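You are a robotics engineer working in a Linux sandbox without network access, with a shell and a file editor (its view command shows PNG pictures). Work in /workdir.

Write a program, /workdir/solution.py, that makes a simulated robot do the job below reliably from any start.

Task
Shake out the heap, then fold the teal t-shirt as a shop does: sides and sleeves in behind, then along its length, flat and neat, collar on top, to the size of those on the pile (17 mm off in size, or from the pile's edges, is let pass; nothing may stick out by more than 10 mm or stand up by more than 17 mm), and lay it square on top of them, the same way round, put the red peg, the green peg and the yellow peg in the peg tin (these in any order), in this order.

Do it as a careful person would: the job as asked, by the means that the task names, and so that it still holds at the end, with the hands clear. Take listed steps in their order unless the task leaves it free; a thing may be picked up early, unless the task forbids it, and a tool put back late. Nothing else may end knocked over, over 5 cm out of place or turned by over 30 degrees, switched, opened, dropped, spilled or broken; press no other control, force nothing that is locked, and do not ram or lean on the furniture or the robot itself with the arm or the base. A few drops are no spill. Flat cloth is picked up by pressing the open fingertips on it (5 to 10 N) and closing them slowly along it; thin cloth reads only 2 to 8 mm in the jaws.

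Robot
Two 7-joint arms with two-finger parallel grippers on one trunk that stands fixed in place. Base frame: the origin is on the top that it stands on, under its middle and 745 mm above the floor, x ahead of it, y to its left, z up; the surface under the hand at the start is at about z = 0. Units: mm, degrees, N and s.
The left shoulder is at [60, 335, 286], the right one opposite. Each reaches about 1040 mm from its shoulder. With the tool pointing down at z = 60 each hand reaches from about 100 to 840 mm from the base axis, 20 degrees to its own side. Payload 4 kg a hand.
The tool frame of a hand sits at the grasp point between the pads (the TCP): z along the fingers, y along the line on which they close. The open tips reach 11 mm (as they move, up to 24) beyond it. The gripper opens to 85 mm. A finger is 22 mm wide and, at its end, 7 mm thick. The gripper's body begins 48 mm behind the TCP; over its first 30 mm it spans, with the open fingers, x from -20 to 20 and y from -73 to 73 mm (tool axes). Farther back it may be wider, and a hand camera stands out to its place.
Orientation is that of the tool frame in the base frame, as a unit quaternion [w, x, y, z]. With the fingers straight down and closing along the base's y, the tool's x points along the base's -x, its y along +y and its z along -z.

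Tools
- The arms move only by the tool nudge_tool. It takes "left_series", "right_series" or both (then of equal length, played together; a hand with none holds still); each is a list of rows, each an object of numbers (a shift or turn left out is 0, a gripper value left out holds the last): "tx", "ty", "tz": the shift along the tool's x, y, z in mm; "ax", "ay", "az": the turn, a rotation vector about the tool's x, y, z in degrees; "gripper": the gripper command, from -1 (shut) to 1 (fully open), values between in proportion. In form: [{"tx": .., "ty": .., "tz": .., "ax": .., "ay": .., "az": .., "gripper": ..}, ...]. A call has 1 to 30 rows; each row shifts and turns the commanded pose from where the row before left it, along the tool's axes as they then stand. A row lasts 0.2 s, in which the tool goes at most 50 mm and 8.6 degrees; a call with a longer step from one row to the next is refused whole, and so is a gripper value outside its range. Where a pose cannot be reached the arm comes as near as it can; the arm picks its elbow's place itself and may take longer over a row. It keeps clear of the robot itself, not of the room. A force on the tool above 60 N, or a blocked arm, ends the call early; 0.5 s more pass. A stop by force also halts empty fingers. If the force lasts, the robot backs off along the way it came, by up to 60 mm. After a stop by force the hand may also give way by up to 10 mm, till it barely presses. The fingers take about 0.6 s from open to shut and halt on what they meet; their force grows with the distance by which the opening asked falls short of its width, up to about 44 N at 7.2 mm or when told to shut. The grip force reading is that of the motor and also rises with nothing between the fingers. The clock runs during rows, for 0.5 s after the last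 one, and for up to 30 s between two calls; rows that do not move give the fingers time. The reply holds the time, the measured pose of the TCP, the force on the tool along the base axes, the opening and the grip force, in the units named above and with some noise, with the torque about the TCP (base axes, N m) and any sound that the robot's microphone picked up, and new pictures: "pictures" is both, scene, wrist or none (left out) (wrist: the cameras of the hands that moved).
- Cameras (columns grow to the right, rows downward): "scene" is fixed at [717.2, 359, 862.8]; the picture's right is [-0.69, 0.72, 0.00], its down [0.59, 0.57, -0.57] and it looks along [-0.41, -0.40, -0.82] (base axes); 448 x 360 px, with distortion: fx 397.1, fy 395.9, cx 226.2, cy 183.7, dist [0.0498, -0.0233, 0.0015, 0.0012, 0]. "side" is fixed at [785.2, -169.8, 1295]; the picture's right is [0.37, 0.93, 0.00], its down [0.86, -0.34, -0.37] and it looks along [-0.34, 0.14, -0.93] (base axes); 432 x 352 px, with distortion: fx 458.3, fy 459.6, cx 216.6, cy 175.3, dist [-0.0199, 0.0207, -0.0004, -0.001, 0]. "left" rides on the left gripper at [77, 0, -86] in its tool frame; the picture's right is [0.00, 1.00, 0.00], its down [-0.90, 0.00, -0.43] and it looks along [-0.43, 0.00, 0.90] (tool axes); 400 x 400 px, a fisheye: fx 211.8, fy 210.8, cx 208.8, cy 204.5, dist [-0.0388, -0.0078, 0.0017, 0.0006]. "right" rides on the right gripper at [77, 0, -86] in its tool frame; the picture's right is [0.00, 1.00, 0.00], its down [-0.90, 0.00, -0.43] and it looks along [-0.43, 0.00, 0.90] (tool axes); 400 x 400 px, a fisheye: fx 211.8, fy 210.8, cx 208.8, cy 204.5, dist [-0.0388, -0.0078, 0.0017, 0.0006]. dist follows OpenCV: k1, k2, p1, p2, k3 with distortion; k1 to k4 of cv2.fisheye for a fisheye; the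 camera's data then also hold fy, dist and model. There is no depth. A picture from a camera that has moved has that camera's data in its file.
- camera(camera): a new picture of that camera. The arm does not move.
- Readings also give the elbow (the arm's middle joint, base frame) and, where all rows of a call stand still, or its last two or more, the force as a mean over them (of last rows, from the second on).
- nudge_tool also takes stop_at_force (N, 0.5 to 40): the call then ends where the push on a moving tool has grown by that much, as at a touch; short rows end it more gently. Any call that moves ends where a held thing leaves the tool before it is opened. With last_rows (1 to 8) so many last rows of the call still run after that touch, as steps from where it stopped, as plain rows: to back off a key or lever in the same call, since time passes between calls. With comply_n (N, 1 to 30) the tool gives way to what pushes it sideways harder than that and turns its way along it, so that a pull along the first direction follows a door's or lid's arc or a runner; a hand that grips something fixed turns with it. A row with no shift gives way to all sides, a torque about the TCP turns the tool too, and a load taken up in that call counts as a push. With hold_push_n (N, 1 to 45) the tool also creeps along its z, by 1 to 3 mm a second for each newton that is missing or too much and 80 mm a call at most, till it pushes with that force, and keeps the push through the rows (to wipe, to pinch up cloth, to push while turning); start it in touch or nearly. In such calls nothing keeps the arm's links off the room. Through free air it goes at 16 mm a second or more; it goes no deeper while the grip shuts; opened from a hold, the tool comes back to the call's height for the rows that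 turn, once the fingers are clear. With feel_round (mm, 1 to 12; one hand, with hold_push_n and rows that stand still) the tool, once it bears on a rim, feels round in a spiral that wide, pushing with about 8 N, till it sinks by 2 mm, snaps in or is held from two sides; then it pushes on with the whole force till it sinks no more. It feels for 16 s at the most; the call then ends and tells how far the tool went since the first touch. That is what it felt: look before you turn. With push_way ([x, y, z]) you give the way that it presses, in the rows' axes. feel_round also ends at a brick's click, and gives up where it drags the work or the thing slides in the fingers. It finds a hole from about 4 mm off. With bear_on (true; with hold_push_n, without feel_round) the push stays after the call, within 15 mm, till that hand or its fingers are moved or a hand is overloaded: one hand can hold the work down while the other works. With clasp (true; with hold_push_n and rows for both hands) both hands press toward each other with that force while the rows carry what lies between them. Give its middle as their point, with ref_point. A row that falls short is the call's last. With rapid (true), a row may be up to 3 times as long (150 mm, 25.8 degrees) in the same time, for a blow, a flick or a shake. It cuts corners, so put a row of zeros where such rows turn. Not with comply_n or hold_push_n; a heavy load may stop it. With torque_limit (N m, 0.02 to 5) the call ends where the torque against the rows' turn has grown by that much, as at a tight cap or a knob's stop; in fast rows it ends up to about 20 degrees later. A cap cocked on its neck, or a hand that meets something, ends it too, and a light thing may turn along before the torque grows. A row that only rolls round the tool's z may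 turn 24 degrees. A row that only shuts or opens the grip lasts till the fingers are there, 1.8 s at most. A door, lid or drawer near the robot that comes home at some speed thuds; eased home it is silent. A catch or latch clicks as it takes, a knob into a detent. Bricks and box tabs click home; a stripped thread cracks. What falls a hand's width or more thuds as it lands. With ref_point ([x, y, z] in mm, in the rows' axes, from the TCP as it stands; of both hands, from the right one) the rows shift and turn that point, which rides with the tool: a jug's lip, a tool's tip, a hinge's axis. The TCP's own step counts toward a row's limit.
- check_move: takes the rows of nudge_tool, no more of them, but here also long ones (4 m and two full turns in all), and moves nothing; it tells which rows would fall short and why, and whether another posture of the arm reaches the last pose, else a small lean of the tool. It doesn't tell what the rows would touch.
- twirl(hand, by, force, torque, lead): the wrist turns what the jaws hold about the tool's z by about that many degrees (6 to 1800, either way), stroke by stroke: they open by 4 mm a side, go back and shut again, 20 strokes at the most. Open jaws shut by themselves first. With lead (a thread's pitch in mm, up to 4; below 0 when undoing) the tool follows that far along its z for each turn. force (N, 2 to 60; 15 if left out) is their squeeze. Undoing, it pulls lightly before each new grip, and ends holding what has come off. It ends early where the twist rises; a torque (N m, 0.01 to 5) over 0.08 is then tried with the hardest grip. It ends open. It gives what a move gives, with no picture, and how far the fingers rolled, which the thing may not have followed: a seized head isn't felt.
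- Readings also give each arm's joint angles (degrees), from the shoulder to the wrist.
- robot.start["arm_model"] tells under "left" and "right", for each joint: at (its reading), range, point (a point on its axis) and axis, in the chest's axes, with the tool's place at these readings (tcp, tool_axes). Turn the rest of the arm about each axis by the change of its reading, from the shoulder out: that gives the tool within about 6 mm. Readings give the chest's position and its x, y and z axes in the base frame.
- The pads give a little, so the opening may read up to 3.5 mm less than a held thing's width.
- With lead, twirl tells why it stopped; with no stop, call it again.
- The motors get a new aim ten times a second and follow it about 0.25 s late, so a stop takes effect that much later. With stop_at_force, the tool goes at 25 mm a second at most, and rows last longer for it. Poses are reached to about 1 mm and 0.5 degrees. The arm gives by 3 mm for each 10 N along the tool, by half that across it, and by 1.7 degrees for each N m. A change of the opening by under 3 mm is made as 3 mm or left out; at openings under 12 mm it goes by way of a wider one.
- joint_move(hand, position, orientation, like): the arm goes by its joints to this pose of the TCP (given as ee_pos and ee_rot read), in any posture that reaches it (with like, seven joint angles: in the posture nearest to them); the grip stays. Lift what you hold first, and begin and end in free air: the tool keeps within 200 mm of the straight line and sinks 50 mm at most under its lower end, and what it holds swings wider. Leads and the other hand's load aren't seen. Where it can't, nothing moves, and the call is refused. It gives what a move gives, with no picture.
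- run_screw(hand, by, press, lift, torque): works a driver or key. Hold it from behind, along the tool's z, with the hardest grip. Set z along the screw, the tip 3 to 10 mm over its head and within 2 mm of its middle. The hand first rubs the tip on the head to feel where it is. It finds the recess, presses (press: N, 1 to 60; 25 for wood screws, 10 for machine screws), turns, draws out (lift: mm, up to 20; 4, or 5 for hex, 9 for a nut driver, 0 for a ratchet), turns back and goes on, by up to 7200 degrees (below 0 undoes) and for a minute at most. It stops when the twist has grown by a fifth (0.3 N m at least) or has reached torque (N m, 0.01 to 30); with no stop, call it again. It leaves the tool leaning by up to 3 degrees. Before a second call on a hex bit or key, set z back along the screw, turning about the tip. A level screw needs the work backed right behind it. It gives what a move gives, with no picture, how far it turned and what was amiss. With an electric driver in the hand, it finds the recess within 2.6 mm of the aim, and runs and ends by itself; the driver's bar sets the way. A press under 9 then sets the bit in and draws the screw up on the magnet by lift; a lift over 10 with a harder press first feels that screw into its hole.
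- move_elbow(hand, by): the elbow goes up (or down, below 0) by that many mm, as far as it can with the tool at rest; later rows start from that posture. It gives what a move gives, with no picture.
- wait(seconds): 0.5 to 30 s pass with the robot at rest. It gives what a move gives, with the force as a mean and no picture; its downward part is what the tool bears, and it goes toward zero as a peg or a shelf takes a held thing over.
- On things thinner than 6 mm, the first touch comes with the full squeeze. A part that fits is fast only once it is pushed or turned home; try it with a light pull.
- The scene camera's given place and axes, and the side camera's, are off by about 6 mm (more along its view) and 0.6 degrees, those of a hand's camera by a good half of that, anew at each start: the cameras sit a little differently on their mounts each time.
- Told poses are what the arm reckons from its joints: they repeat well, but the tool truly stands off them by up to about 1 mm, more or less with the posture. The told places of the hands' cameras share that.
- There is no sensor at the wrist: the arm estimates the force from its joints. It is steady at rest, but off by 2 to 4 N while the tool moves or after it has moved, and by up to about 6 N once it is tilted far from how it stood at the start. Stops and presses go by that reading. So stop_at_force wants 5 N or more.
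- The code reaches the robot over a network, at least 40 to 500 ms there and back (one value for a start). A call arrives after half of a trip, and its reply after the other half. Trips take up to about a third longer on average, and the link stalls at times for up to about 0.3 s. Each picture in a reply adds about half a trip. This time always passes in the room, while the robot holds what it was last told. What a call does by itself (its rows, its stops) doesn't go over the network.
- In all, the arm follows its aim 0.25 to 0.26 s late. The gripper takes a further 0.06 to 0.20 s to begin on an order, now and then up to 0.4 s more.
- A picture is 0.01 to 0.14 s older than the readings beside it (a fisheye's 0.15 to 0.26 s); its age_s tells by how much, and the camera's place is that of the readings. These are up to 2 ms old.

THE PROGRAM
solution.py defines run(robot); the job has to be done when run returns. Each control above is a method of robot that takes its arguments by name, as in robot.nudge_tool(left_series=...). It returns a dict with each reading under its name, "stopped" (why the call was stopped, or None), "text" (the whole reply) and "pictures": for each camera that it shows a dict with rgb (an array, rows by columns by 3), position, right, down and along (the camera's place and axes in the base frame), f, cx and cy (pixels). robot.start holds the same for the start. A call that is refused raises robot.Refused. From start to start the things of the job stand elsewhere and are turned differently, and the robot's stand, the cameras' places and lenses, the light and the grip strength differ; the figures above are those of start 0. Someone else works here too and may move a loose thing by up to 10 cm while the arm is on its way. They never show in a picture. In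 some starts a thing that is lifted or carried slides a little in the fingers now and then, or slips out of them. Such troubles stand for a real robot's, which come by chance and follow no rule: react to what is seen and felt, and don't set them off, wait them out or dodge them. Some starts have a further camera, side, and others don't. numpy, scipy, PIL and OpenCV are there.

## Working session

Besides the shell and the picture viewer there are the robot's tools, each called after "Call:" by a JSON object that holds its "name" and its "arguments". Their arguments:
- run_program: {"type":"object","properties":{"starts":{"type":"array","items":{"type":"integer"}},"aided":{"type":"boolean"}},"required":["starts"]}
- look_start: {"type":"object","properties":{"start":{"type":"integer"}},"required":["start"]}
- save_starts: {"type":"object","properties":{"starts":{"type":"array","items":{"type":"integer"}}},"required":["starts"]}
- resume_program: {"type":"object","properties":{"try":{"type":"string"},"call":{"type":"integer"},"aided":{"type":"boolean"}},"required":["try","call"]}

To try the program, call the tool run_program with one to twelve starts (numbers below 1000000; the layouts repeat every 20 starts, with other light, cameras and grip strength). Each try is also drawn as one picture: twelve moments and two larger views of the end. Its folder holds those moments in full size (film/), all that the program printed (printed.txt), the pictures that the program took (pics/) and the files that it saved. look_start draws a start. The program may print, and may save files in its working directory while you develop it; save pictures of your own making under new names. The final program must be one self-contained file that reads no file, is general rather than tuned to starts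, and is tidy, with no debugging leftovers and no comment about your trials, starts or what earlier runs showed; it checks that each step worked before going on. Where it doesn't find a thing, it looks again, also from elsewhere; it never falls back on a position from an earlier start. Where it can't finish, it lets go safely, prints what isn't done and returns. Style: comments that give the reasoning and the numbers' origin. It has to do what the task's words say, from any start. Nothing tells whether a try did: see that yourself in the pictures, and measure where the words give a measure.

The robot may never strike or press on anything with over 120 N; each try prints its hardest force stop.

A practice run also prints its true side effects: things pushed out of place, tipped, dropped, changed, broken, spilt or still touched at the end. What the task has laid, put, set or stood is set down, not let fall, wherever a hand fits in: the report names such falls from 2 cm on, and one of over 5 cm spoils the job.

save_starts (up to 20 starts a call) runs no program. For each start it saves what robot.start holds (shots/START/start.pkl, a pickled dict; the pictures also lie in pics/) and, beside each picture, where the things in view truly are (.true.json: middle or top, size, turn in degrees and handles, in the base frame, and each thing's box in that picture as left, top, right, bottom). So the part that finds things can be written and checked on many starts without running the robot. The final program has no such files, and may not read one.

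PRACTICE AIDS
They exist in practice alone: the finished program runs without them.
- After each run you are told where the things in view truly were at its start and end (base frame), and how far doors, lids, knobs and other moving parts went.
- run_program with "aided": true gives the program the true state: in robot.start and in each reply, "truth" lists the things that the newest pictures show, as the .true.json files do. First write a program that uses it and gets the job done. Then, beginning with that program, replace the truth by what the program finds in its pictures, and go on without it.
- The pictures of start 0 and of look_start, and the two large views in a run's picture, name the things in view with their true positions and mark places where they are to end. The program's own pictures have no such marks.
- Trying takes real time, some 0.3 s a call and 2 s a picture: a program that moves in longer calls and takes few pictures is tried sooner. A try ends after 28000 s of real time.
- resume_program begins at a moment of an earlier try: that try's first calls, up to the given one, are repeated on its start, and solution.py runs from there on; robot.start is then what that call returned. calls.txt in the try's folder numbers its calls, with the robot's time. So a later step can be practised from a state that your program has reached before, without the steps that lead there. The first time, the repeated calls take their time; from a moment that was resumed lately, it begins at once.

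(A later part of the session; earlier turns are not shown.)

Call:
{"name": "run_program", "arguments": {"starts": [1000,1001,1002,1003,1004,1006,1009,1010,1025,1028,1031,1038]}}

```text
start 1000: the program ran to its end; ended at 1051 s after 382 calls; force stops 0; side effects: none; picture: runs/017_start1000/film.png
truly, at the start (base frame, mm): teal t-shirt middle [410.0, 243.0, 35.0], its own corners (two of the hem, then the upper outer ends) [[417.0, 287.0, 1.0], [437.0, 237.0, 2.0], [420.0, 127.0, 1.0], [352.0, 282.0, 1.0]], the middle of its top edge [409.0, 213.0, 56.0], 18% lying open; red peg middle [557.0, -136.0, 16.0], turned 173.0 degrees; peg tin top [576.0, -224.0, 13.0], turned -176.0 degrees; green peg middle [584.0, -85.0, 16.0], turned 5.0 degrees; yellow peg middle [585.0, -21.0, 16.0], turned 154.0 degrees; folded pink t-shirt middle [295.0, -103.0, 40.0], turned 72.0 degrees; folded yellow t-shirt middle [289.0, -94.0, 19.0], turned 70.0 degrees; peg tin middle [576.0, -224.0, 27.0], turned -176.0 degrees; peg board middle [570.0, -139.0, 5.0], turned 94.0 degrees; linen board middle [290.0, -98.0, 5.0], turned 71.0 degrees
truly, at the end (base frame, mm): teal t-shirt middle [307.0, -105.0, 63.0], its own corners (two of the hem, then the upper outer ends) [[202.0, -111.0, 59.0], [219.0, -48.0, 58.0], [272.0, -46.0, 67.0], [276.0, -115.0, 64.0]], the middle of its top edge [199.0, -72.0, 52.0], 26% lying open; red peg middle [577.0, -207.0, 20.0], turned -178.0 degrees; peg tin top [576.0, -229.0, 13.0], turned -176.0 degrees; green peg middle [576.0, -231.0, 20.0], turned 4.0 degrees; yellow peg middle [585.0, -257.0, 20.0], turned -176.0 degrees; washing tray middle [241.0, 571.0, 30.0], turned 165.0 degrees; peg tin middle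 [576.0, -229.0, 27.0], turned -176.0 degrees
Trying again: the left hand got too little cloth
Folding anew: the shirt on the pile is amiss: size 5 mm, edges 12 mm, sticks out 9 mm, stands up 13 mm
The shirt lies on the pile: size 9 mm, edges 11 mm, sticks out 6 mm, stands up 13 mm
The shirt lies on the pile: size 9 mm, edges 11 mm, sticks out 6 mm, stands up 14 mm

start 1001: the program ran to its end; ended at 395 s after 148 calls; force stops 0; side effects: none; picture: runs/017_start1001/film.png
truly, at the start (base frame, mm): teal t-shirt middle [463.0, -11.0, 32.0], its own corners (two of the hem, then the upper outer ends) [[384.0, -16.0, 1.0], [456.0, -7.0, 1.0], [512.0, -109.0, 1.0], [408.0, 66.0, 1.0]], the middle of its top edge [547.0, -33.0, 5.0], 21% lying open; red peg middle [609.0, -391.0, 16.0], turned -169.0 degrees; peg tin top [615.0, -482.0, 13.0], turned -173.0 degrees; green peg middle [599.0, -338.0, 16.0], turned -176.0 degrees; yellow peg middle [622.0, -252.0, 16.0], turned -85.0 degrees; folded pink t-shirt middle [351.0, -299.0, 40.0], turned 83.0 degrees; folded yellow t-shirt middle [342.0, -283.0, 19.0], turned 80.0 degrees; linen board middle [345.0, -295.0, 5.0], turned 82.0 degrees; peg board middle [606.0, -398.0, 5.0], turned 97.0 degrees; peg tin middle [615.0, -482.0, 27.0], turned -173.0 degrees
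truly, at the end (base frame, mm): teal t-shirt middle [363.0, -303.0, 63.0], its own corners (two of the hem, then the upper outer ends) [[254.0, -330.0, 56.0], [268.0, -256.0, 54.0], [325.0, -345.0, 60.0], [332.0, -246.0, 66.0]], the middle of its top edge [249.0, -292.0, 52.0], 27% lying open; red peg middle [614.0, -459.0, 20.0], turned -173.0 degrees; peg tin top [616.0, -486.0, 13.0], turned -173.0 degrees; green peg middle [620.0, -489.0, 20.0], turned -173.0 degrees; yellow peg middle [622.0, -513.0, 20.0], turned 7.0 degrees; folded pink t-shirt middle [351.0, -299.0, 40.0], turned 83.0 degrees; folded yellow t-shirt middle [342.0, -283.0, 19.0], turned 80.0 degrees; washing tray middle [299.0, 328.0, 30.0], turned -168.0 degrees; linen board middle [345.0, -295.0, 5.0], turned 82.0 degrees; peg tin middle [616.0, -486.0, 27.0], turned -173.0 degrees; peg board middle [606.0, -398.0, 5.0], turned 97.0 degrees
The shirt lies on the pile: size 6 mm, edges 8 mm, sticks out 4 mm, stands up 12 mm
The shirt lies on the pile: size 6 mm, edges 8 mm, sticks out 5 mm, stands up 12 mm

start 1002: the program ran to its end; ended at 382 s after 150 calls; force stops 0; side effects: none; picture: runs/017_start1002/film.png
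truly, at the start (base frame, mm): teal t-shirt middle [457.0, -29.0, 32.0], its own corners (two of the hem, then the upper outer ends) [[536.0, -25.0, 1.0], [464.0, -34.0, 1.0], [408.0, 69.0, 1.0], [512.0, -106.0, 1.0]], the middle of its top edge [373.0, -7.0, 5.0], 21% lying open; red peg middle [611.0, -418.0, 16.0], turned 167.0 degrees; peg tin top [602.0, -492.0, 13.0], turned 174.0 degrees; green peg middle [609.0, -367.0, 16.0], turned 12.0 degrees; yellow peg middle [619.0, -294.0, 16.0], turned -6.0 degrees; peg tin middle [602.0, -492.0, 27.0], turned 174.0 degrees; peg board middle [611.0, -408.0, 5.0], turned 84.0 degrees; folded pink t-shirt middle [338.0, -288.0, 40.0], turned 106.0 degrees; folded yellow t-shirt middle [325.0, -289.0, 19.0], turned 104.0 degrees; linen board middle [331.0, -287.0, 5.0], turned 105.0 degrees
truly, at the end (base frame, mm): teal t-shirt middle [351.0, -283.0, 63.0], its own corners (two of the hem, then the upper outer ends) [[268.0, -341.0, 57.0], [249.0, -279.0, 56.0], [346.0, -330.0, 64.0], [333.0, -255.0, 68.0]], the middle of its top edge [240.0, -311.0, 52.0], 27% lying open; red peg middle [607.0, -472.0, 20.0], turned 174.0 degrees; peg tin top [602.0, -494.0, 13.0], turned 174.0 degrees; green peg middle [602.0, -516.0, 20.0], turned -6.0 degrees; yellow peg middle [604.0, -494.0, 20.0], turned -7.0 degrees; washing tray middle [360.0, 347.0, 30.0], turned 179.0 degrees; folded pink t-shirt middle [338.0, -288.0, 40.0], turned 106.0 degrees; folded yellow t-shirt middle [325.0, -289.0, 19.0], turned 104.0 degrees; linen board middle [331.0, -287.0, 5.0], turned 105.0 degrees; peg tin middle [602.0, -494.0, 27.0], turned 174.0 degrees; peg board middle [611.0, -408.0, 5.0], turned 84.0 degrees
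truly, parts that move: pink box left front ear turns from 90 (shut) to 0 (open) degrees: -0 at the start, -0 to -0 on the way, -0 at the end; pink box inner wall turns from 90 (shut) to 0 (open) degrees: 0 at the start, 0 to 0 on the way, 0 at the end
The shirt lies on the pile: size 5 mm, edges 5 mm, sticks out 3 mm, stands up 12 mm
Trying again: the yellow peg is not in the fingers
The shirt lies on the pile: size 5 mm, edges 5 mm, sticks out 3 mm, stands up 12 mm

start 1003: the program ran to its end; ended at 884 s after 307 calls; force stops 0; side effects: none; picture: runs/017_start1003/film.png
truly, at the start (base frame, mm): teal t-shirt middle [463.0, -11.0, 32.0], its own corners (two of the hem, then the upper outer ends) [[384.0, -16.0, 1.0], [456.0, -7.0, 1.0], [512.0, -109.0, 1.0], [408.0, 66.0, 1.0]], the middle of its top edge [547.0, -33.0, 5.0], 21% lying open; red peg middle [609.0, -374.0, 16.0], turned -176.0 degrees; peg tin top [633.0, -460.0, 13.0], turned -170.0 degrees; green peg middle [628.0, -321.0, 16.0], turned -2.0 degrees; yellow peg middle [601.0, -266.0, 16.0], turned 0.0 degrees; folded pink t-shirt middle [375.0, -356.0, 40.0], turned 95.0 degrees; folded yellow t-shirt middle [361.0, -352.0, 19.0], turned 92.0 degrees; linen board middle [368.0, -353.0, 5.0], turned 94.0 degrees; peg tin middle [633.0, -460.0, 27.0], turned -170.0 degrees; peg board middle [605.0, -380.0, 5.0], turned 90.0 degrees
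truly, at the end (base frame, mm): teal t-shirt middle [390.0, -355.0, 63.0], its own corners (two of the hem, then the upper outer ends) [[282.0, -403.0, 52.0], [290.0, -321.0, 56.0], [383.0, -390.0, 59.0], [353.0, -351.0, 59.0]], the middle of its top edge [277.0, -368.0, 52.0], 26% lying open; red peg middle [630.0, -436.0, 20.0], turned -169.0 degrees; peg tin top [633.0, -458.0, 13.0], turned -170.0 degrees; green peg middle [634.0, -457.0, 20.0], turned 10.0 degrees; yellow peg middle [638.0, -480.0, 20.0], turned 10.0 degrees; folded pink t-shirt middle [375.0, -356.0, 40.0], turned 95.0 degrees; folded yellow t-shirt middle [361.0, -352.0, 19.0], turned 92.0 degrees; washing tray middle [357.0, 336.0, 30.0], turned -167.0 degrees; linen board middle [368.0, -353.0, 5.0], turned 94.0 degrees; peg tin middle [633.0, -458.0, 27.0], turned -170.0 degrees; peg board middle [605.0, -380.0, 5.0], turned 90.0 degrees
Folding anew: the shirt on the pile is amiss: size 13 mm, edges 12 mm, sticks out 8 mm, stands up 18 mm
The shirt lies on the pile: size 7 mm, edges 7 mm, sticks out 5 mm, stands up 9 mm
The shirt lies on the pile: size 6 mm, edges 7 mm, sticks out 5 mm, stands up 9 mm

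start 1004: the program ran to its end; ended at 593 s after 208 calls; force stops 0; side effects: none; picture: runs/017_start1004/film.png
truly, at the start (base frame, mm): teal t-shirt middle [457.0, 21.0, 32.0], its own corners (two of the hem, then the upper outer ends) [[536.0, 25.0, 1.0], [464.0, 16.0, 1.0], [408.0, 119.0, 1.0], [512.0, -56.0, 1.0]], the middle of its top edge [373.0, 43.0, 5.0], 21% lying open; red peg middle [562.0, -381.0, 16.0], turned -15.0 degrees; peg tin top [578.0, -473.0, 13.0], turned 178.0 degrees; green peg middle [583.0, -329.0, 16.0], turned 175.0 degrees; yellow peg middle [581.0, -274.0, 16.0], turned -2.0 degrees; peg tin middle [578.0, -473.0, 27.0], turned 178.0 degrees; peg board middle [581.0, -389.0, 5.0], turned 88.0 degrees; folded pink t-shirt middle [331.0, -308.0, 40.0], turned 73.0 degrees; folded yellow t-shirt middle [324.0, -298.0, 19.0], turned 71.0 degrees; linen board middle [325.0, -303.0, 5.0], turned 72.0 degrees
truly, at the end (base frame, mm): teal t-shirt middle [340.0, -316.0, 62.0], its own corners (two of the hem, then the upper outer ends) [[228.0, -297.0, 65.0], [240.0, -261.0, 62.0], [330.0, -329.0, 59.0], [338.0, -317.0, 65.0]], the middle of its top edge [242.0, -291.0, 65.0], 27% lying open; red peg middle [591.0, -456.0, 20.0], turned 3.0 degrees; peg tin top [580.0, -472.0, 13.0], turned 177.0 degrees; green peg middle [583.0, -439.0, 20.0], turned 179.0 degrees; yellow peg middle [580.0, -490.0, 20.0], turned -3.0 degrees; folded pink t-shirt middle [331.0, -308.0, 40.0], turned 73.0 degrees; washing tray middle [289.0, 384.0, 30.0], turned -172.0 degrees; folded yellow t-shirt middle [324.0, -298.0, 19.0], turned 71.0 degrees; linen board middle [325.0, -303.0, 5.0], turned 72.0 degrees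; peg tin middle [580.0, -472.0, 27.0], turned 177.0 degrees; peg board middle [581.0, -389.0, 5.0], turned 88.0 degrees
The shirt lies on the pile: size 4 mm, edges 12 mm, sticks out 3 mm, stands up 12 mm
Trying again: the red peg is not in the fingers
Trying again: the red peg is not in the fingers
Trying again: the red peg is not in the fingers
Trying again: the red peg is not in the fingers
Trying again: the red peg is not in the fingers
Trying again: the red peg is not in the fingers
Trying again: the red peg is not in the fingers
The shirt lies on the pile: size 5 mm, edges 12 mm, sticks out 3 mm, stands up 12 mm

start 1006: the program ran to its end; ended at 501 s after 192 calls; force stops 0; side effects: none; picture: runs/017_start1006/film.png
truly, at the start (base frame, mm): teal t-shirt middle [460.0, -7.0, 35.0], its own corners (two of the hem, then the upper outer ends) [[467.0, 37.0, 1.0], [487.0, -13.0, 2.0], [469.0, -123.0, 1.0], [402.0, 32.0, 1.0]], the middle of its top edge [459.0, -37.0, 56.0], 18% lying open; red peg middle [612.0, -413.0, 16.0], turned -178.0 degrees; peg tin top [605.0, -504.0, 13.0], turned 178.0 degrees; green peg middle [610.0, -359.0, 16.0], turned 175.0 degrees; yellow peg middle [639.0, -301.0, 16.0], turned 134.0 degrees; peg tin middle [605.0, -504.0, 27.0], turned 178.0 degrees; folded pink t-shirt middle [359.0, -281.0, 40.0], turned 95.0 degrees; peg board middle [608.0, -419.0, 5.0], turned 88.0 degrees; folded yellow t-shirt middle [346.0, -276.0, 19.0], turned 92.0 degrees; linen board middle [352.0, -278.0, 5.0], turned 94.0 degrees
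truly, at the end (base frame, mm): teal t-shirt middle [367.0, -278.0, 64.0], its own corners (two of the hem, then the upper outer ends) [[271.0, -334.0, 52.0], [301.0, -274.0, 54.0], [298.0, -258.0, 68.0], [316.0, -244.0, 73.0]], the middle of its top edge [248.0, -304.0, 52.0], 28% lying open; red peg middle [607.0, -523.0, 20.0], turned -179.0 degrees; peg tin top [608.0, -523.0, 13.0], turned -178.0 degrees; green peg middle [605.0, -496.0, 20.0], turned -179.0 degrees; yellow peg middle [607.0, -546.0, 20.0], turned 180.0 degrees; folded pink t-shirt middle [359.0, -281.0, 40.0], turned 95.0 degrees; washing tray middle [271.0, 345.0, 30.0], turned -179.0 degrees; folded yellow t-shirt middle [346.0, -276.0, 19.0], turned 92.0 degrees; linen board middle [352.0, -278.0, 5.0], turned 94.0 degrees; peg tin middle [608.0, -523.0, 27.0], turned -178.0 degrees; peg board middle [608.0, -419.0, 5.0], turned 88.0 degrees
Trying again: a move stopped in row 3 (left hand): the held thing left the tool; the commanded pose is now the measured one
The shirt lies on the pile: size 10 mm, edges 8 mm, sticks out 5 mm, stands up 13 mm
Trying again: the red peg is not in the fingers
Trying again: the red peg is not in the fingers
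The shirt lies on the pile: size 10 mm, edges 8 mm, sticks out 5 mm, stands up 13 mm

start 1009: the program ran to its end; ended at 1618 s after 569 calls; force stops 0; side effects: none; picture: runs/017_start1009/film.png
truly, at the start (base frame, mm): teal t-shirt middle [410.0, -83.0, 35.0], its own corners (two of the hem, then the upper outer ends) [[403.0, -127.0, 1.0], [383.0, -77.0, 2.0], [401.0, 32.0, 1.0], [468.0, -123.0, 1.0]], the middle of its top edge [411.0, -54.0, 56.0], 18% lying open; red peg middle [569.0, -462.0, 16.0], turned -172.0 degrees; peg tin top [572.0, -553.0, 13.0], turned -176.0 degrees; green peg middle [561.0, -408.0, 16.0], turned -179.0 degrees; yellow peg middle [568.0, -290.0, 7.0], turned -23.0 degrees; folded pink t-shirt middle [297.0, -429.0, 40.0], turned 88.0 degrees; folded yellow t-shirt middle [287.0, -419.0, 19.0], turned 85.0 degrees; peg tin middle [572.0, -553.0, 27.0], turned -176.0 degrees; linen board middle [290.0, -426.0, 5.0], turned 86.0 degrees; peg board middle [566.0, -468.0, 5.0], turned 94.0 degrees
truly, at the end (base frame, mm): teal t-shirt middle [307.0, -431.0, 64.0], its own corners (two of the hem, then the upper outer ends) [[220.0, -475.0, 52.0], [240.0, -375.0, 55.0], [267.0, -471.0, 61.0], [266.0, -443.0, 60.0]], the middle of its top edge [183.0, -415.0, 52.0], 27% lying open; red peg middle [574.0, -528.0, 20.0], turned -176.0 degrees; peg tin top [572.0, -553.0, 13.0], turned -176.0 degrees; green peg middle [574.0, -550.0, 20.0], turned -175.0 degrees; yellow peg middle [574.0, -571.0, 20.0], turned 4.0 degrees; folded pink t-shirt middle [296.0, -431.0, 40.0], turned 88.0 degrees; folded yellow t-shirt middle [286.0, -420.0, 19.0], turned 85.0 degrees; linen board middle [290.0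, -427.0, 5.0], turned 87.0 degrees; peg board middle [566.0, -468.0, 5.0], turned 94.0 degrees; peg tin middle [572.0, -553.0, 27.0], turned -176.0 degrees; washing tray middle [274.0, 178.0, 30.0], turned 160.0 degrees
Trying again: a move stopped in row 1 (right hand): the held thing left the tool; the commanded pose is now the measured one
Folding anew: the shirt on the pile is amiss: size 22 mm, edges 18 mm, sticks out 7 mm, stands up 16 mm
Trying again: the right hand got too little cloth
Folding anew: the shirt on the pile is amiss: size 23 mm, edges 36 mm, sticks out 26 mm, stands up 30 mm
Folding anew: the fold is amiss in its size
Trying again: a move fell short
The shirt lies on the pile: size 8 mm, edges 12 mm, sticks out 7 mm, stands up 13 mm
The shirt lies on the pile: size 9 mm, edges 12 mm, sticks out 6 mm, stands up 14 mm

start 1010: the program ran to its end; ended at 452 s after 157 calls; force stops 0; side effects: none; picture: runs/017_start1010/film.png
truly, at the start (base frame, mm): teal t-shirt middle [463.0, -61.0, 32.0], its own corners (two of the hem, then the upper outer ends) [[384.0, -66.0, 1.0], [456.0, -57.0, 1.0], [512.0, -159.0, 1.0], [408.0, 16.0, 1.0]], the middle of its top edge [547.0, -83.0, 5.0], 21% lying open; red peg middle [608.0, -442.0, 16.0], turned -172.0 degrees; peg tin top [611.0, -519.0, 13.0], turned 7.0 degrees; green peg middle [705.0, -354.0, 7.0], turned -86.0 degrees; yellow peg middle [618.0, -307.0, 16.0], turned 100.0 degrees; folded pink t-shirt middle [349.0, -452.0, 40.0], turned 112.0 degrees; folded yellow t-shirt middle [336.0, -449.0, 19.0], turned 109.0 degrees; linen board middle [342.0, -451.0, 5.0], turned 111.0 degrees; peg board middle [605.0, -449.0, 5.0], turned 94.0 degrees; peg tin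 middle [611.0, -519.0, 27.0], turned 7.0 degrees; washing tray middle [322.0, 271.0, 30.0], turned 172.0 degrees
truly, at the end (base frame, mm): teal t-shirt middle [356.0, -448.0, 64.0], its own corners (two of the hem, then the upper outer ends) [[281.0, -504.0, 59.0], [255.0, -455.0, 55.0], [369.0, -488.0, 65.0], [341.0, -445.0, 65.0]], the middle of its top edge [245.0, -490.0, 52.0], 26% lying open; red peg middle [608.0, -488.0, 20.0], turned -164.0 degrees; peg tin top [612.0, -519.0, 13.0], turned 7.0 degrees; green peg middle [613.0, -518.0, 20.0], turned 8.0 degrees; yellow peg middle [613.0, -552.0, 20.0], turned 9.0 degrees; folded pink t-shirt middle [349.0, -452.0, 40.0], turned 112.0 degrees; folded yellow t-shirt middle [336.0, -449.0, 19.0], turned 109.0 degrees; linen board middle [342.0, -451.0, 5.0], turned 111.0 degrees; washing tray middle [322.0, 271.0, 30.0], turned 172.0 degrees; peg board middle [605.0, -449.0, 5.0], turned 94.0 degrees; peg tin middle [612.0, -519.0, 27.0], turned 7.0 degrees
The shirt lies on the pile: size 6 mm, edges 10 mm, sticks out 1 mm, stands up 12 mm
The shirt lies on the pile: size 5 mm, edges 9 mm, sticks out 2 mm, stands up 12 mm

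start 1025: the program ran to its end; ended at 428 s after 164 calls; force stops 0; side effects: none; picture: runs/017_start1025/film.png
truly, at the start (base frame, mm): teal t-shirt middle [460.0, -33.0, 35.0], its own corners (two of the hem, then the upper outer ends) [[453.0, -77.0, 1.0], [433.0, -27.0, 2.0], [450.0, 83.0, 1.0], [518.0, -73.0, 1.0]], the middle of its top edge [461.0, -3.0, 56.0], 18% lying open; red peg middle [624.0, -390.0, 16.0], turned 179.0 degrees; peg tin top [613.0, -480.0, 13.0], turned 175.0 degrees; green peg middle [625.0, -336.0, 16.0], turned 172.0 degrees; yellow peg middle [625.0, -281.0, 16.0], turned -5.0 degrees; peg tin middle [613.0, -480.0, 27.0], turned 175.0 degrees; folded pink t-shirt middle [358.0, -420.0, 40.0], turned 107.0 degrees; folded yellow t-shirt middle [345.0, -421.0, 19.0], turned 104.0 degrees; linen board middle [351.0, -419.0, 5.0], turned 106.0 degrees; peg board middle [620.0, -395.0, 5.0], turned 85.0 degrees
truly, at the end (base frame, mm): teal t-shirt middle [367.0, -422.0, 63.0], its own corners (two of the hem, then the upper outer ends) [[295.0, -493.0, 58.0], [277.0, -413.0, 61.0], [354.0, -477.0, 60.0], [337.0, -434.0, 66.0]], the middle of its top edge [263.0, -459.0, 52.0], 27% lying open; red peg middle [617.0, -448.0, 20.0], turned 173.0 degrees; peg tin top [613.0, -480.0, 13.0], turned 175.0 degrees; green peg middle [611.0, -481.0, 20.0], turned 175.0 degrees; yellow peg middle [610.0, -510.0, 20.0], turned -5.0 degrees; folded pink t-shirt middle [358.0, -420.0, 40.0], turned 107.0 degrees; folded yellow t-shirt middle [345.0, -421.0, 19.0], turned 104.0 degrees; linen board middle [351.0, -419.0, 5.0], turned 106.0 degrees; washing tray middle [290.0, 340.0, 30.0], turned -175.0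 degrees; peg tin middle [613.0, -480.0, 27.0], turned 175.0 degrees; peg board middle [620.0, -395.0, 5.0], turned 85.0 degrees
Trying again: the right hand got too little cloth
The shirt lies on the pile: size 1 mm, edges 10 mm, sticks out 2 mm, stands up 10 mm
Trying again: the green peg is not in the fingers
The shirt lies on the pile: size 1 mm, edges 10 mm, sticks out 2 mm, stands up 11 mm

start 1028: the program ran to its end; ended at 445 s after 159 calls; force stops 0; side effects: none; picture: runs/017_start1028/film.png
truly, at the start (base frame, mm): teal t-shirt middle [413.0, -61.0, 32.0], its own corners (two of the hem, then the upper outer ends) [[334.0, -65.0, 1.0], [406.0, -56.0, 1.0], [462.0, -159.0, 1.0], [358.0, 16.0, 1.0]], the middle of its top edge [497.0, -83.0, 5.0], 21% lying open; red peg middle [552.0, -447.0, 16.0], turned -176.0 degrees; peg tin top [547.0, -538.0, 13.0], turned 180.0 degrees; green peg middle [548.0, -393.0, 16.0], turned 177.0 degrees; yellow peg middle [525.0, -317.0, 16.0], turned -53.0 degrees; folded pink t-shirt middle [328.0, -352.0, 40.0], turned 89.0 degrees; folded yellow t-shirt middle [318.0, -342.0, 19.0], turned 86.0 degrees; peg tin middle [547.0, -538.0, 27.0], turned 180.0 degrees; linen board middle [321.0, -349.0, 5.0], turned 87.0 degrees; peg board middle [547.0, -453.0, 5.0], turned 90.0 degrees
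truly, at the end (base frame, mm): teal t-shirt middle [336.0, -358.0, 63.0], its own corners (two of the hem, then the upper outer ends) [[228.0, -393.0, 53.0], [245.0, -315.0, 56.0], [317.0, -379.0, 69.0], [373.0, -404.0, 62.0]], the middle of its top edge [218.0, -350.0, 52.0], 27% lying open; red peg middle [551.0, -513.0, 20.0], turned 179.0 degrees; peg tin top [548.0, -538.0, 13.0], turned 180.0 degrees; green peg middle [546.0, -540.0, 20.0], turned -180.0 degrees; yellow peg middle [548.0, -567.0, 20.0], turned 0.0 degrees; folded pink t-shirt middle [328.0, -352.0, 40.0], turned 89.0 degrees; folded yellow t-shirt middle [318.0, -342.0, 19.0], turned 86.0 degrees; linen board middle [321.0, -349.0, 5.0], turned 87.0 degrees; peg board middle [548.0, -453.0, 5.0], turned 90.0 degrees; peg tin middle [548.0, -538.0, 27.0], turned 180.0 degrees; washing tray middle [284.0, 256.0, 30.0], turned 175.0 degrees
Trying again: the right hand got too little cloth
The shirt lies on the pile: size 10 mm, edges 12 mm, sticks out 6 mm, stands up 12 mm
The shirt lies on the pile: size 10 mm, edges 14 mm, sticks out 6 mm, stands up 12 mm

start 1031: the program ran to its end; ended at 713 s after 256 calls; force stops 0; side effects: none; picture: runs/017_start1031/film.png
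truly, at the start (base frame, mm): teal t-shirt middle [463.0, -11.0, 32.0], its own corners (two of the hem, then the upper outer ends) [[384.0, -16.0, 1.0], [456.0, -7.0, 1.0], [512.0, -109.0, 1.0], [408.0, 66.0, 1.0]], the middle of its top edge [547.0, -33.0, 5.0], 21% lying open; red peg middle [613.0, -385.0, 16.0], turned -174.0 degrees; peg tin top [613.0, -476.0, 13.0], turned -178.0 degrees; green peg middle [660.0, -336.0, 16.0], turned -14.0 degrees; yellow peg middle [631.0, -235.0, 7.0], turned -178.0 degrees; peg tin middle [613.0, -476.0, 27.0], turned -178.0 degrees; peg board middle [609.0, -391.0, 5.0], turned 92.0 degrees; folded pink t-shirt middle [334.0, -352.0, 40.0], turned 119.0 degrees; folded yellow t-shirt middle [322.0, -347.0, 19.0], turned 116.0 degrees; linen board middle [326.0, -352.0, 5.0], turned 117.0 degrees
truly, at the end (base frame, mm): teal t-shirt middle [346.0, -342.0, 63.0], its own corners (two of the hem, then the upper outer ends) [[282.0, -409.0, 55.0], [252.0, -377.0, 57.0], [337.0, -387.0, 60.0], [345.0, -374.0, 66.0]], the middle of its top edge [250.0, -388.0, 52.0], 27% lying open; red peg middle [615.0, -445.0, 20.0], turned -178.0 degrees; peg tin top [613.0, -478.0, 13.0], turned -178.0 degrees; green peg middle [616.0, -472.0, 20.0], turned 1.0 degrees; yellow peg middle [615.0, -500.0, 20.0], turned -179.0 degrees; folded pink t-shirt middle [334.0, -352.0, 40.0], turned 119.0 degrees; folded yellow t-shirt middle [322.0, -347.0, 19.0], turned 116.0 degrees; linen board middle [326.0, -352.0, 5.0], turned 117.0 degrees; washing tray middle [286.0, 327.0, 30.0], turned -170.0 degrees; peg tin middle [613.0, -478.0, 27.0], turned -178.0 degrees; peg board middle [609.0, -391.0, 5.0], turned 92.0 degrees
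truly, parts that move: pink box left front ear turns from 90 (shut) to 0 (open) degrees: -0 at the start, -0 to -0 on the way, -0 at the end
Folding anew: the shirt on the pile is amiss: size 14 mm, edges 20 mm, sticks out 6 mm, stands up 16 mm
The shirt lies on the pile: size 5 mm, edges 11 mm, sticks out 7 mm, stands up 10 mm
Trying again: the green peg is not in the fingers
The shirt lies on the pile: size 5 mm, edges 9 mm, sticks out 8 mm, stands up 11 mm

start 1038: the program ran to its end; ended at 807 s after 271 calls; force stops 0; side effects: none; picture: runs/017_start1038/film.png
truly, at the start (base frame, mm): teal t-shirt middle [407.0, -79.0, 32.0], its own corners (two of the hem, then the upper outer ends) [[486.0, -75.0, 1.0], [414.0, -84.0, 1.0], [358.0, 19.0, 1.0], [462.0, -156.0, 1.0]], the middle of its top edge [323.0, -57.0, 5.0], 21% lying open; red peg middle [622.0, -398.0, 16.0], turned 3.0 degrees; peg tin top [507.0, -486.0, 13.0], turned 91.0 degrees; green peg middle [557.0, -360.0, 16.0], turned 177.0 degrees; yellow peg middle [604.0, -307.0, 16.0], turned 17.0 degrees; folded pink t-shirt middle [298.0, -416.0, 40.0], turned 98.0 degrees; folded yellow t-shirt middle [285.0, -416.0, 19.0], turned 96.0 degrees; peg tin middle [507.0, -486.0, 27.0], turned 91.0 degrees; linen board middle [291.0, -414.0, 5.0], turned 97.0 degrees; peg board middle [557.0, -420.0, 5.0], turned 90.0 degrees
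truly, at the end (base frame, mm): teal t-shirt middle [310.0, -416.0, 63.0], its own corners (two of the hem, then the upper outer ends) [[229.0, -452.0, 59.0], [219.0, -393.0, 57.0], [272.0, -455.0, 59.0], [297.0, -392.0, 64.0]], the middle of its top edge [193.0, -453.0, 52.0], 28% lying open; red peg middle [524.0, -487.0, 20.0], turned -91.0 degrees; peg tin top [502.0, -486.0, 13.0], turned 90.0 degrees; green peg middle [497.0, -490.0, 20.0], turned 90.0 degrees; yellow peg middle [467.0, -489.0, 20.0], turned -90.0 degrees; folded pink t-shirt middle [298.0, -416.0, 40.0], turned 98.0 degrees; peg tin middle [502.0, -486.0, 27.0], turned 90.0 degrees; folded yellow t-shirt middle [285.0, -416.0, 19.0], turned 96.0 degrees; linen board middle [291.0, -414.0, 5.0], turned 97.0 degrees; peg board middle [557.0, -420.0, 5.0], turned 90.0 degrees; washing tray middle [290.0, 288.0, 30.0], turned -174.0 degrees
Folding anew: the shirt on the pile is amiss: size 13 mm, edges 18 mm, sticks out 8 mm, stands up 16 mm
The shirt lies on the pile: size 6 mm, edges 9 mm, sticks out 8 mm, stands up 11 mm
The shirt lies on the pile: size 6 mm, edges 9 mm, sticks out 8 mm, stands up 12 mm
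```

```bash
cd /workdir; S=1000,1001,1002,1003,1004,1006,1009,1010,1025,1028,1031,1038; python3 dev/post.py 017 $S last 2>&1 | tail -30; cat dev/close.py; cat dev/post.py
```

```text
1003 272 793.6 pile [ 379. -354.] 6.0 227 185 51.0
1003 346 None {'size': 6, 'edges': 6, 'sticks out': 5, 'stands up': 9} 221x182 turn 0.1 u -106..113 v -91..90 max 81
1004 15 62.1 pile [ 336. -308.] -16.2 226 187 50.0
1004 95 292.9 pile [ 336. -308.] -16.1 226 187 50.0
1004 245 None {'size': 4, 'edges': 11, 'sticks out': 3, 'stands up': 12} 222x190 turn 2.8 u -107..111 v -102..88 max 84
1006 15 61.7 pile [ 355. -284.] 5.4 226 185 42.0
1006 132 360.2 pile [ 355. -284.] 5.6 226 186 42.0
1006 225 None {'size': 10, 'edges': 8, 'sticks out': 4, 'stands up': 13} 236x184 turn 1.0 u -120..114 v -94..89 max 85
1009 15 60.3 pile [ 302. -429.] -0.9 227 185 50.0
1009 117 354.1 pile [ 302. -429.] -1.1 227 185 51.0
1009 266 811.1 pile [ 301. -431.] -0.7 227 185 52.0
1009 530 1524.6 pile [ 302. -430.] -0.9 227 184 51.0
1009 608 None {'size': 9, 'edges': 12, 'sticks out': 6, 'stands up': 14} 236x187 turn 1.6 u -117..116 v -97..90 max 86
1010 17 64.7 pile [ 349. -449.] 23.2 226 186 47.0
1010 106 316.9 pile [ 348. -449.] 23.1 225 186 47.0
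1010 188 None {'size': 5, 'edges': 10, 'sticks out': 2, 'stands up': 12} 221x181 turn 3.4 u -111..107 v -94..90 max 84
1025 15 56.6 pile [ 362. -418.] 17.6 225 185 46.0
1025 109 302.7 pile [ 362. -418.] 17.7 228 186 44.0
1025 195 None {'size': 0, 'edges': 10, 'sticks out': 2, 'stands up': 11} 228x186 turn 4.4 u -113..111 v -100..94 max 83
1028 16 65.2 pile [ 327. -349.] -0.6 227 185 50.0
1028 112 327.8 pile [ 327. -349.] -0.5 227 185 51.0
1028 191 None {'size': 8, 'edges': 14, 'sticks out': 6, 'stands up': 13} 221x193 turn 0.1 u -113..107 v -98..94 max 85
1031 15 55.9 pile [ 337. -344.] 29.0 226 185 50.0
1031 102 299.2 pile [ 337. -345.] 28.9 226 185 50.0
1031 196 573.6 pile [ 337. -345.] 29.2 226 185 50.0
1031 294 None {'size': 5, 'edges': 10, 'sticks out': 7, 'stands up': 11} 222x190 turn -1.5 u -103..116 v -91..99 max 83
1038 15 62.1 pile [ 301. -411.] 9.2 226 185 52.0
1038 92 292.6 pile [ 301. -411.] 9.3 227 186 52.0
1038 237 704.5 pile [ 301. -412.] 9.5 226 185 51.0
1038 312 None {'size': 6, 'edges': 9, 'sticks out': 9, 'stands up': 12} 228x191 turn 1.7 u -115..115 v -100..92 max 84
"""close.py run starts: last four views, each quarter from its own camera, contrast raised"""
import sys
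sys.path[:0]=['/workdir/dev']
from post import *
ims=[]
for s in sys.argv[2].split(','):
    d=f'/workdir/runs/{sys.argv[1]}_start{s}'; J=Job(Fake(7)); G=groups(d); n=0
    for g in G[::-1]:
        P=[pic(f) for f in g]; m=top_shirt(P,PILE_TOP)
        if m is not None and m.sum()*4>30000:
            J.views_round=lambda xy:P; J.look=lambda y:setattr(J,'pictures',P); J.find_pile(); break
        n+=1
    P=[pic(f) for f in G[-1]]; W=460
    U,Vv=np.meshgrid(np.linspace(135,-135,W),np.linspace(135,-135,W),indexing='ij'); gr=J.pile.at(U,Vv)
    w=np.array([np.exp(-np.linalg.norm(gr-p['position'][:2],axis=-1)/4) for p in P]); w/=w.sum(0)
    im=sum(flatten(p,J.top+18,gr)[0]*x[...,None] for p,x in zip(P,w)); g=np.median(im[150:300,100:360,1])
    im=np.clip((im-g*0.45)*150/(g*0.55),0,255).astype(np.uint8)[...,::-1].copy(); k=W/270
    cv2.rectangle(im,(int(W/2-k*J.width/2),int(W/2-k*J.length/2)),(int(W/2+k*J.width/2),int(W/2+k*J.length/2)),(0,0,255),1)
    cv2.line(im,(10,30),(10+int(10*k),30),(0,0,0),3); cv2.putText(im,f'{s} inspections {n}',(3,15),0,0.5,(0,0,0),2); ims.append(im)
cv2.imwrite('/workdir/view/a.png',grid(ims,4,W,W))
"""post.py run starts: re-measure every four-view group of a clean run; ortho + height map"""
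import sys,json,glob,os
sys.path[:0]=['/workdir/dev']
from lays import *
from fake import Fake
src=open('/workdir/src/c_vision.py').read(); a=src.index('def relief('); b=src.index('class Shirt')
exec(src[a:b].replace('def relief','def relief2').replace('return np.dstack([grid, ndimage.median_filter(levels[fine.argmax(0)], 11)])[depth > 12]','return ndimage.median_filter(levels[fine.argmax(0)], 11),depth>12,grid'))
def pic(f):
    j=json.load(open(f[:-4]+'.json')); p={k:(np.array(v) if isinstance(v,list) else v) for k,v in j.items()}; p['rgb']=cv2.imread(f)[...,::-1].copy(); return balanced(p)
num=lambda f:int(f.split('/')[-1].split('_')[0])
def groups(d):
    fs=sorted(glob.glob(d+'/pics/*_right.png'),key=num); out=[]; cur=[]
    for f in fs:
        z=json.load(open(f[:-4]+'.json'))['position'][2]
        if not(262<z<375) or os.path.exists(f.replace('right','left')): cur=[]
        else: cur.append(f)
        if len(cur)==4: out.append(cur); cur=[]
    return out
if __name__=='__main__':
    ims=[]; mode=sys.argv[3] if len(sys.argv)>3 else 'all'
    for s in sys.argv[2].split(','):
        d=f'/workdir/runs/{sys.argv[1]}_start{s}'; J=Job(Fake(7)); T={int(l.split()[0]):l.split()[1] for l in open(d+'/calls.txt') if l[0].isdigit()}
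        G=groups(d)
        for i,g in enumerate(G):
            P=[pic(f) for f in g]; J.views_round=lambda xy:P
            m=top_shirt(P,PILE_TOP); teal=Shirt(P,63,0.07)
            if m is not None and m.sum()*4>30000:
                J.look=lambda y:setattr(J,'pictures',P); J.find_pile(); print(s,num(g[0]),T.get(num(g[0])),'pile',J.pile.origin.round(),round(J.pile.heading,1),round(J.length),round(J.width),J.top); continue
            if mode=='last' and i<len(G)-1: continue
            try: F=J.inspect()
            except Trouble as t: print(s,num(g[0]),t); continue
            sh=J.shirt; fr,l,w=package(sh.mask,J.pile.heading); u,v=J.pile.local(sh.rim).T
            print(s,num(g[0]),T.get(num(g[0])),{k:round(float(x)) for k,x in F.items()},f'{l:.0f}x{w:.0f} turn {fr.heading-J.pile.heading:.1f} u {u.min():.0f}..{u.max():.0f} v {v.min():.0f}..{v.max():.0f} max {np.percentile(J.surface[:,2],99.5)-J.top+51:.0f}',flush=True)
            U,Vv=np.meshgrid(np.linspace(150,-150,300),np.linspace(150,-150,300),indexing='ij'); gr=J.pile.at(U,Vv)
            im=np.mean([flatten(p,J.top+20,gr)[0] for p in P],0); im=np.clip(im*150/np.median(im[100:200,100:200,1]),0,255).astype(np.uint8)[...,::-1].copy()
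            cv2.rectangle(im,(int(150-J.width/2),int(150-J.length/2)),(int(150+J.width/2),int(150+J.length/2)),(0,0,255),1)
            cv2.putText(im,f'{s} #{num(g[0])}',(3,15),0,0.5,(0,0,0),2); ims.append(im)
            q=J.pile.local(J.surface); hm=np.full((300,300),np.nan); ix=np.clip(np.round(149.5-q).astype(int),0,299); hm[ix[:,0],ix[:,1]]=J.surface[:,2]-J.top+51
            h8=cv2.dilate(np.nan_to_num(np.clip((hm-55)*255/35,1,255)).astype(np.uint8),np.ones((2,2))); c=cv2.applyColorMap(h8,cv2.COLORMAP_JET); c[h8==0]=40; ims.append(c)
    cv2.imwrite('/workdir/view/a.png',grid(ims,8,240,240))
```

```bash
cd /workdir; S=1000,1001,1002,1003,1004,1006,1009,1010,1025,1028,1031,1038; cp view/a.png view/post017.png; python3 dev/close.py 017 $S 2>&1 | tail
```

```text
(no output)
```

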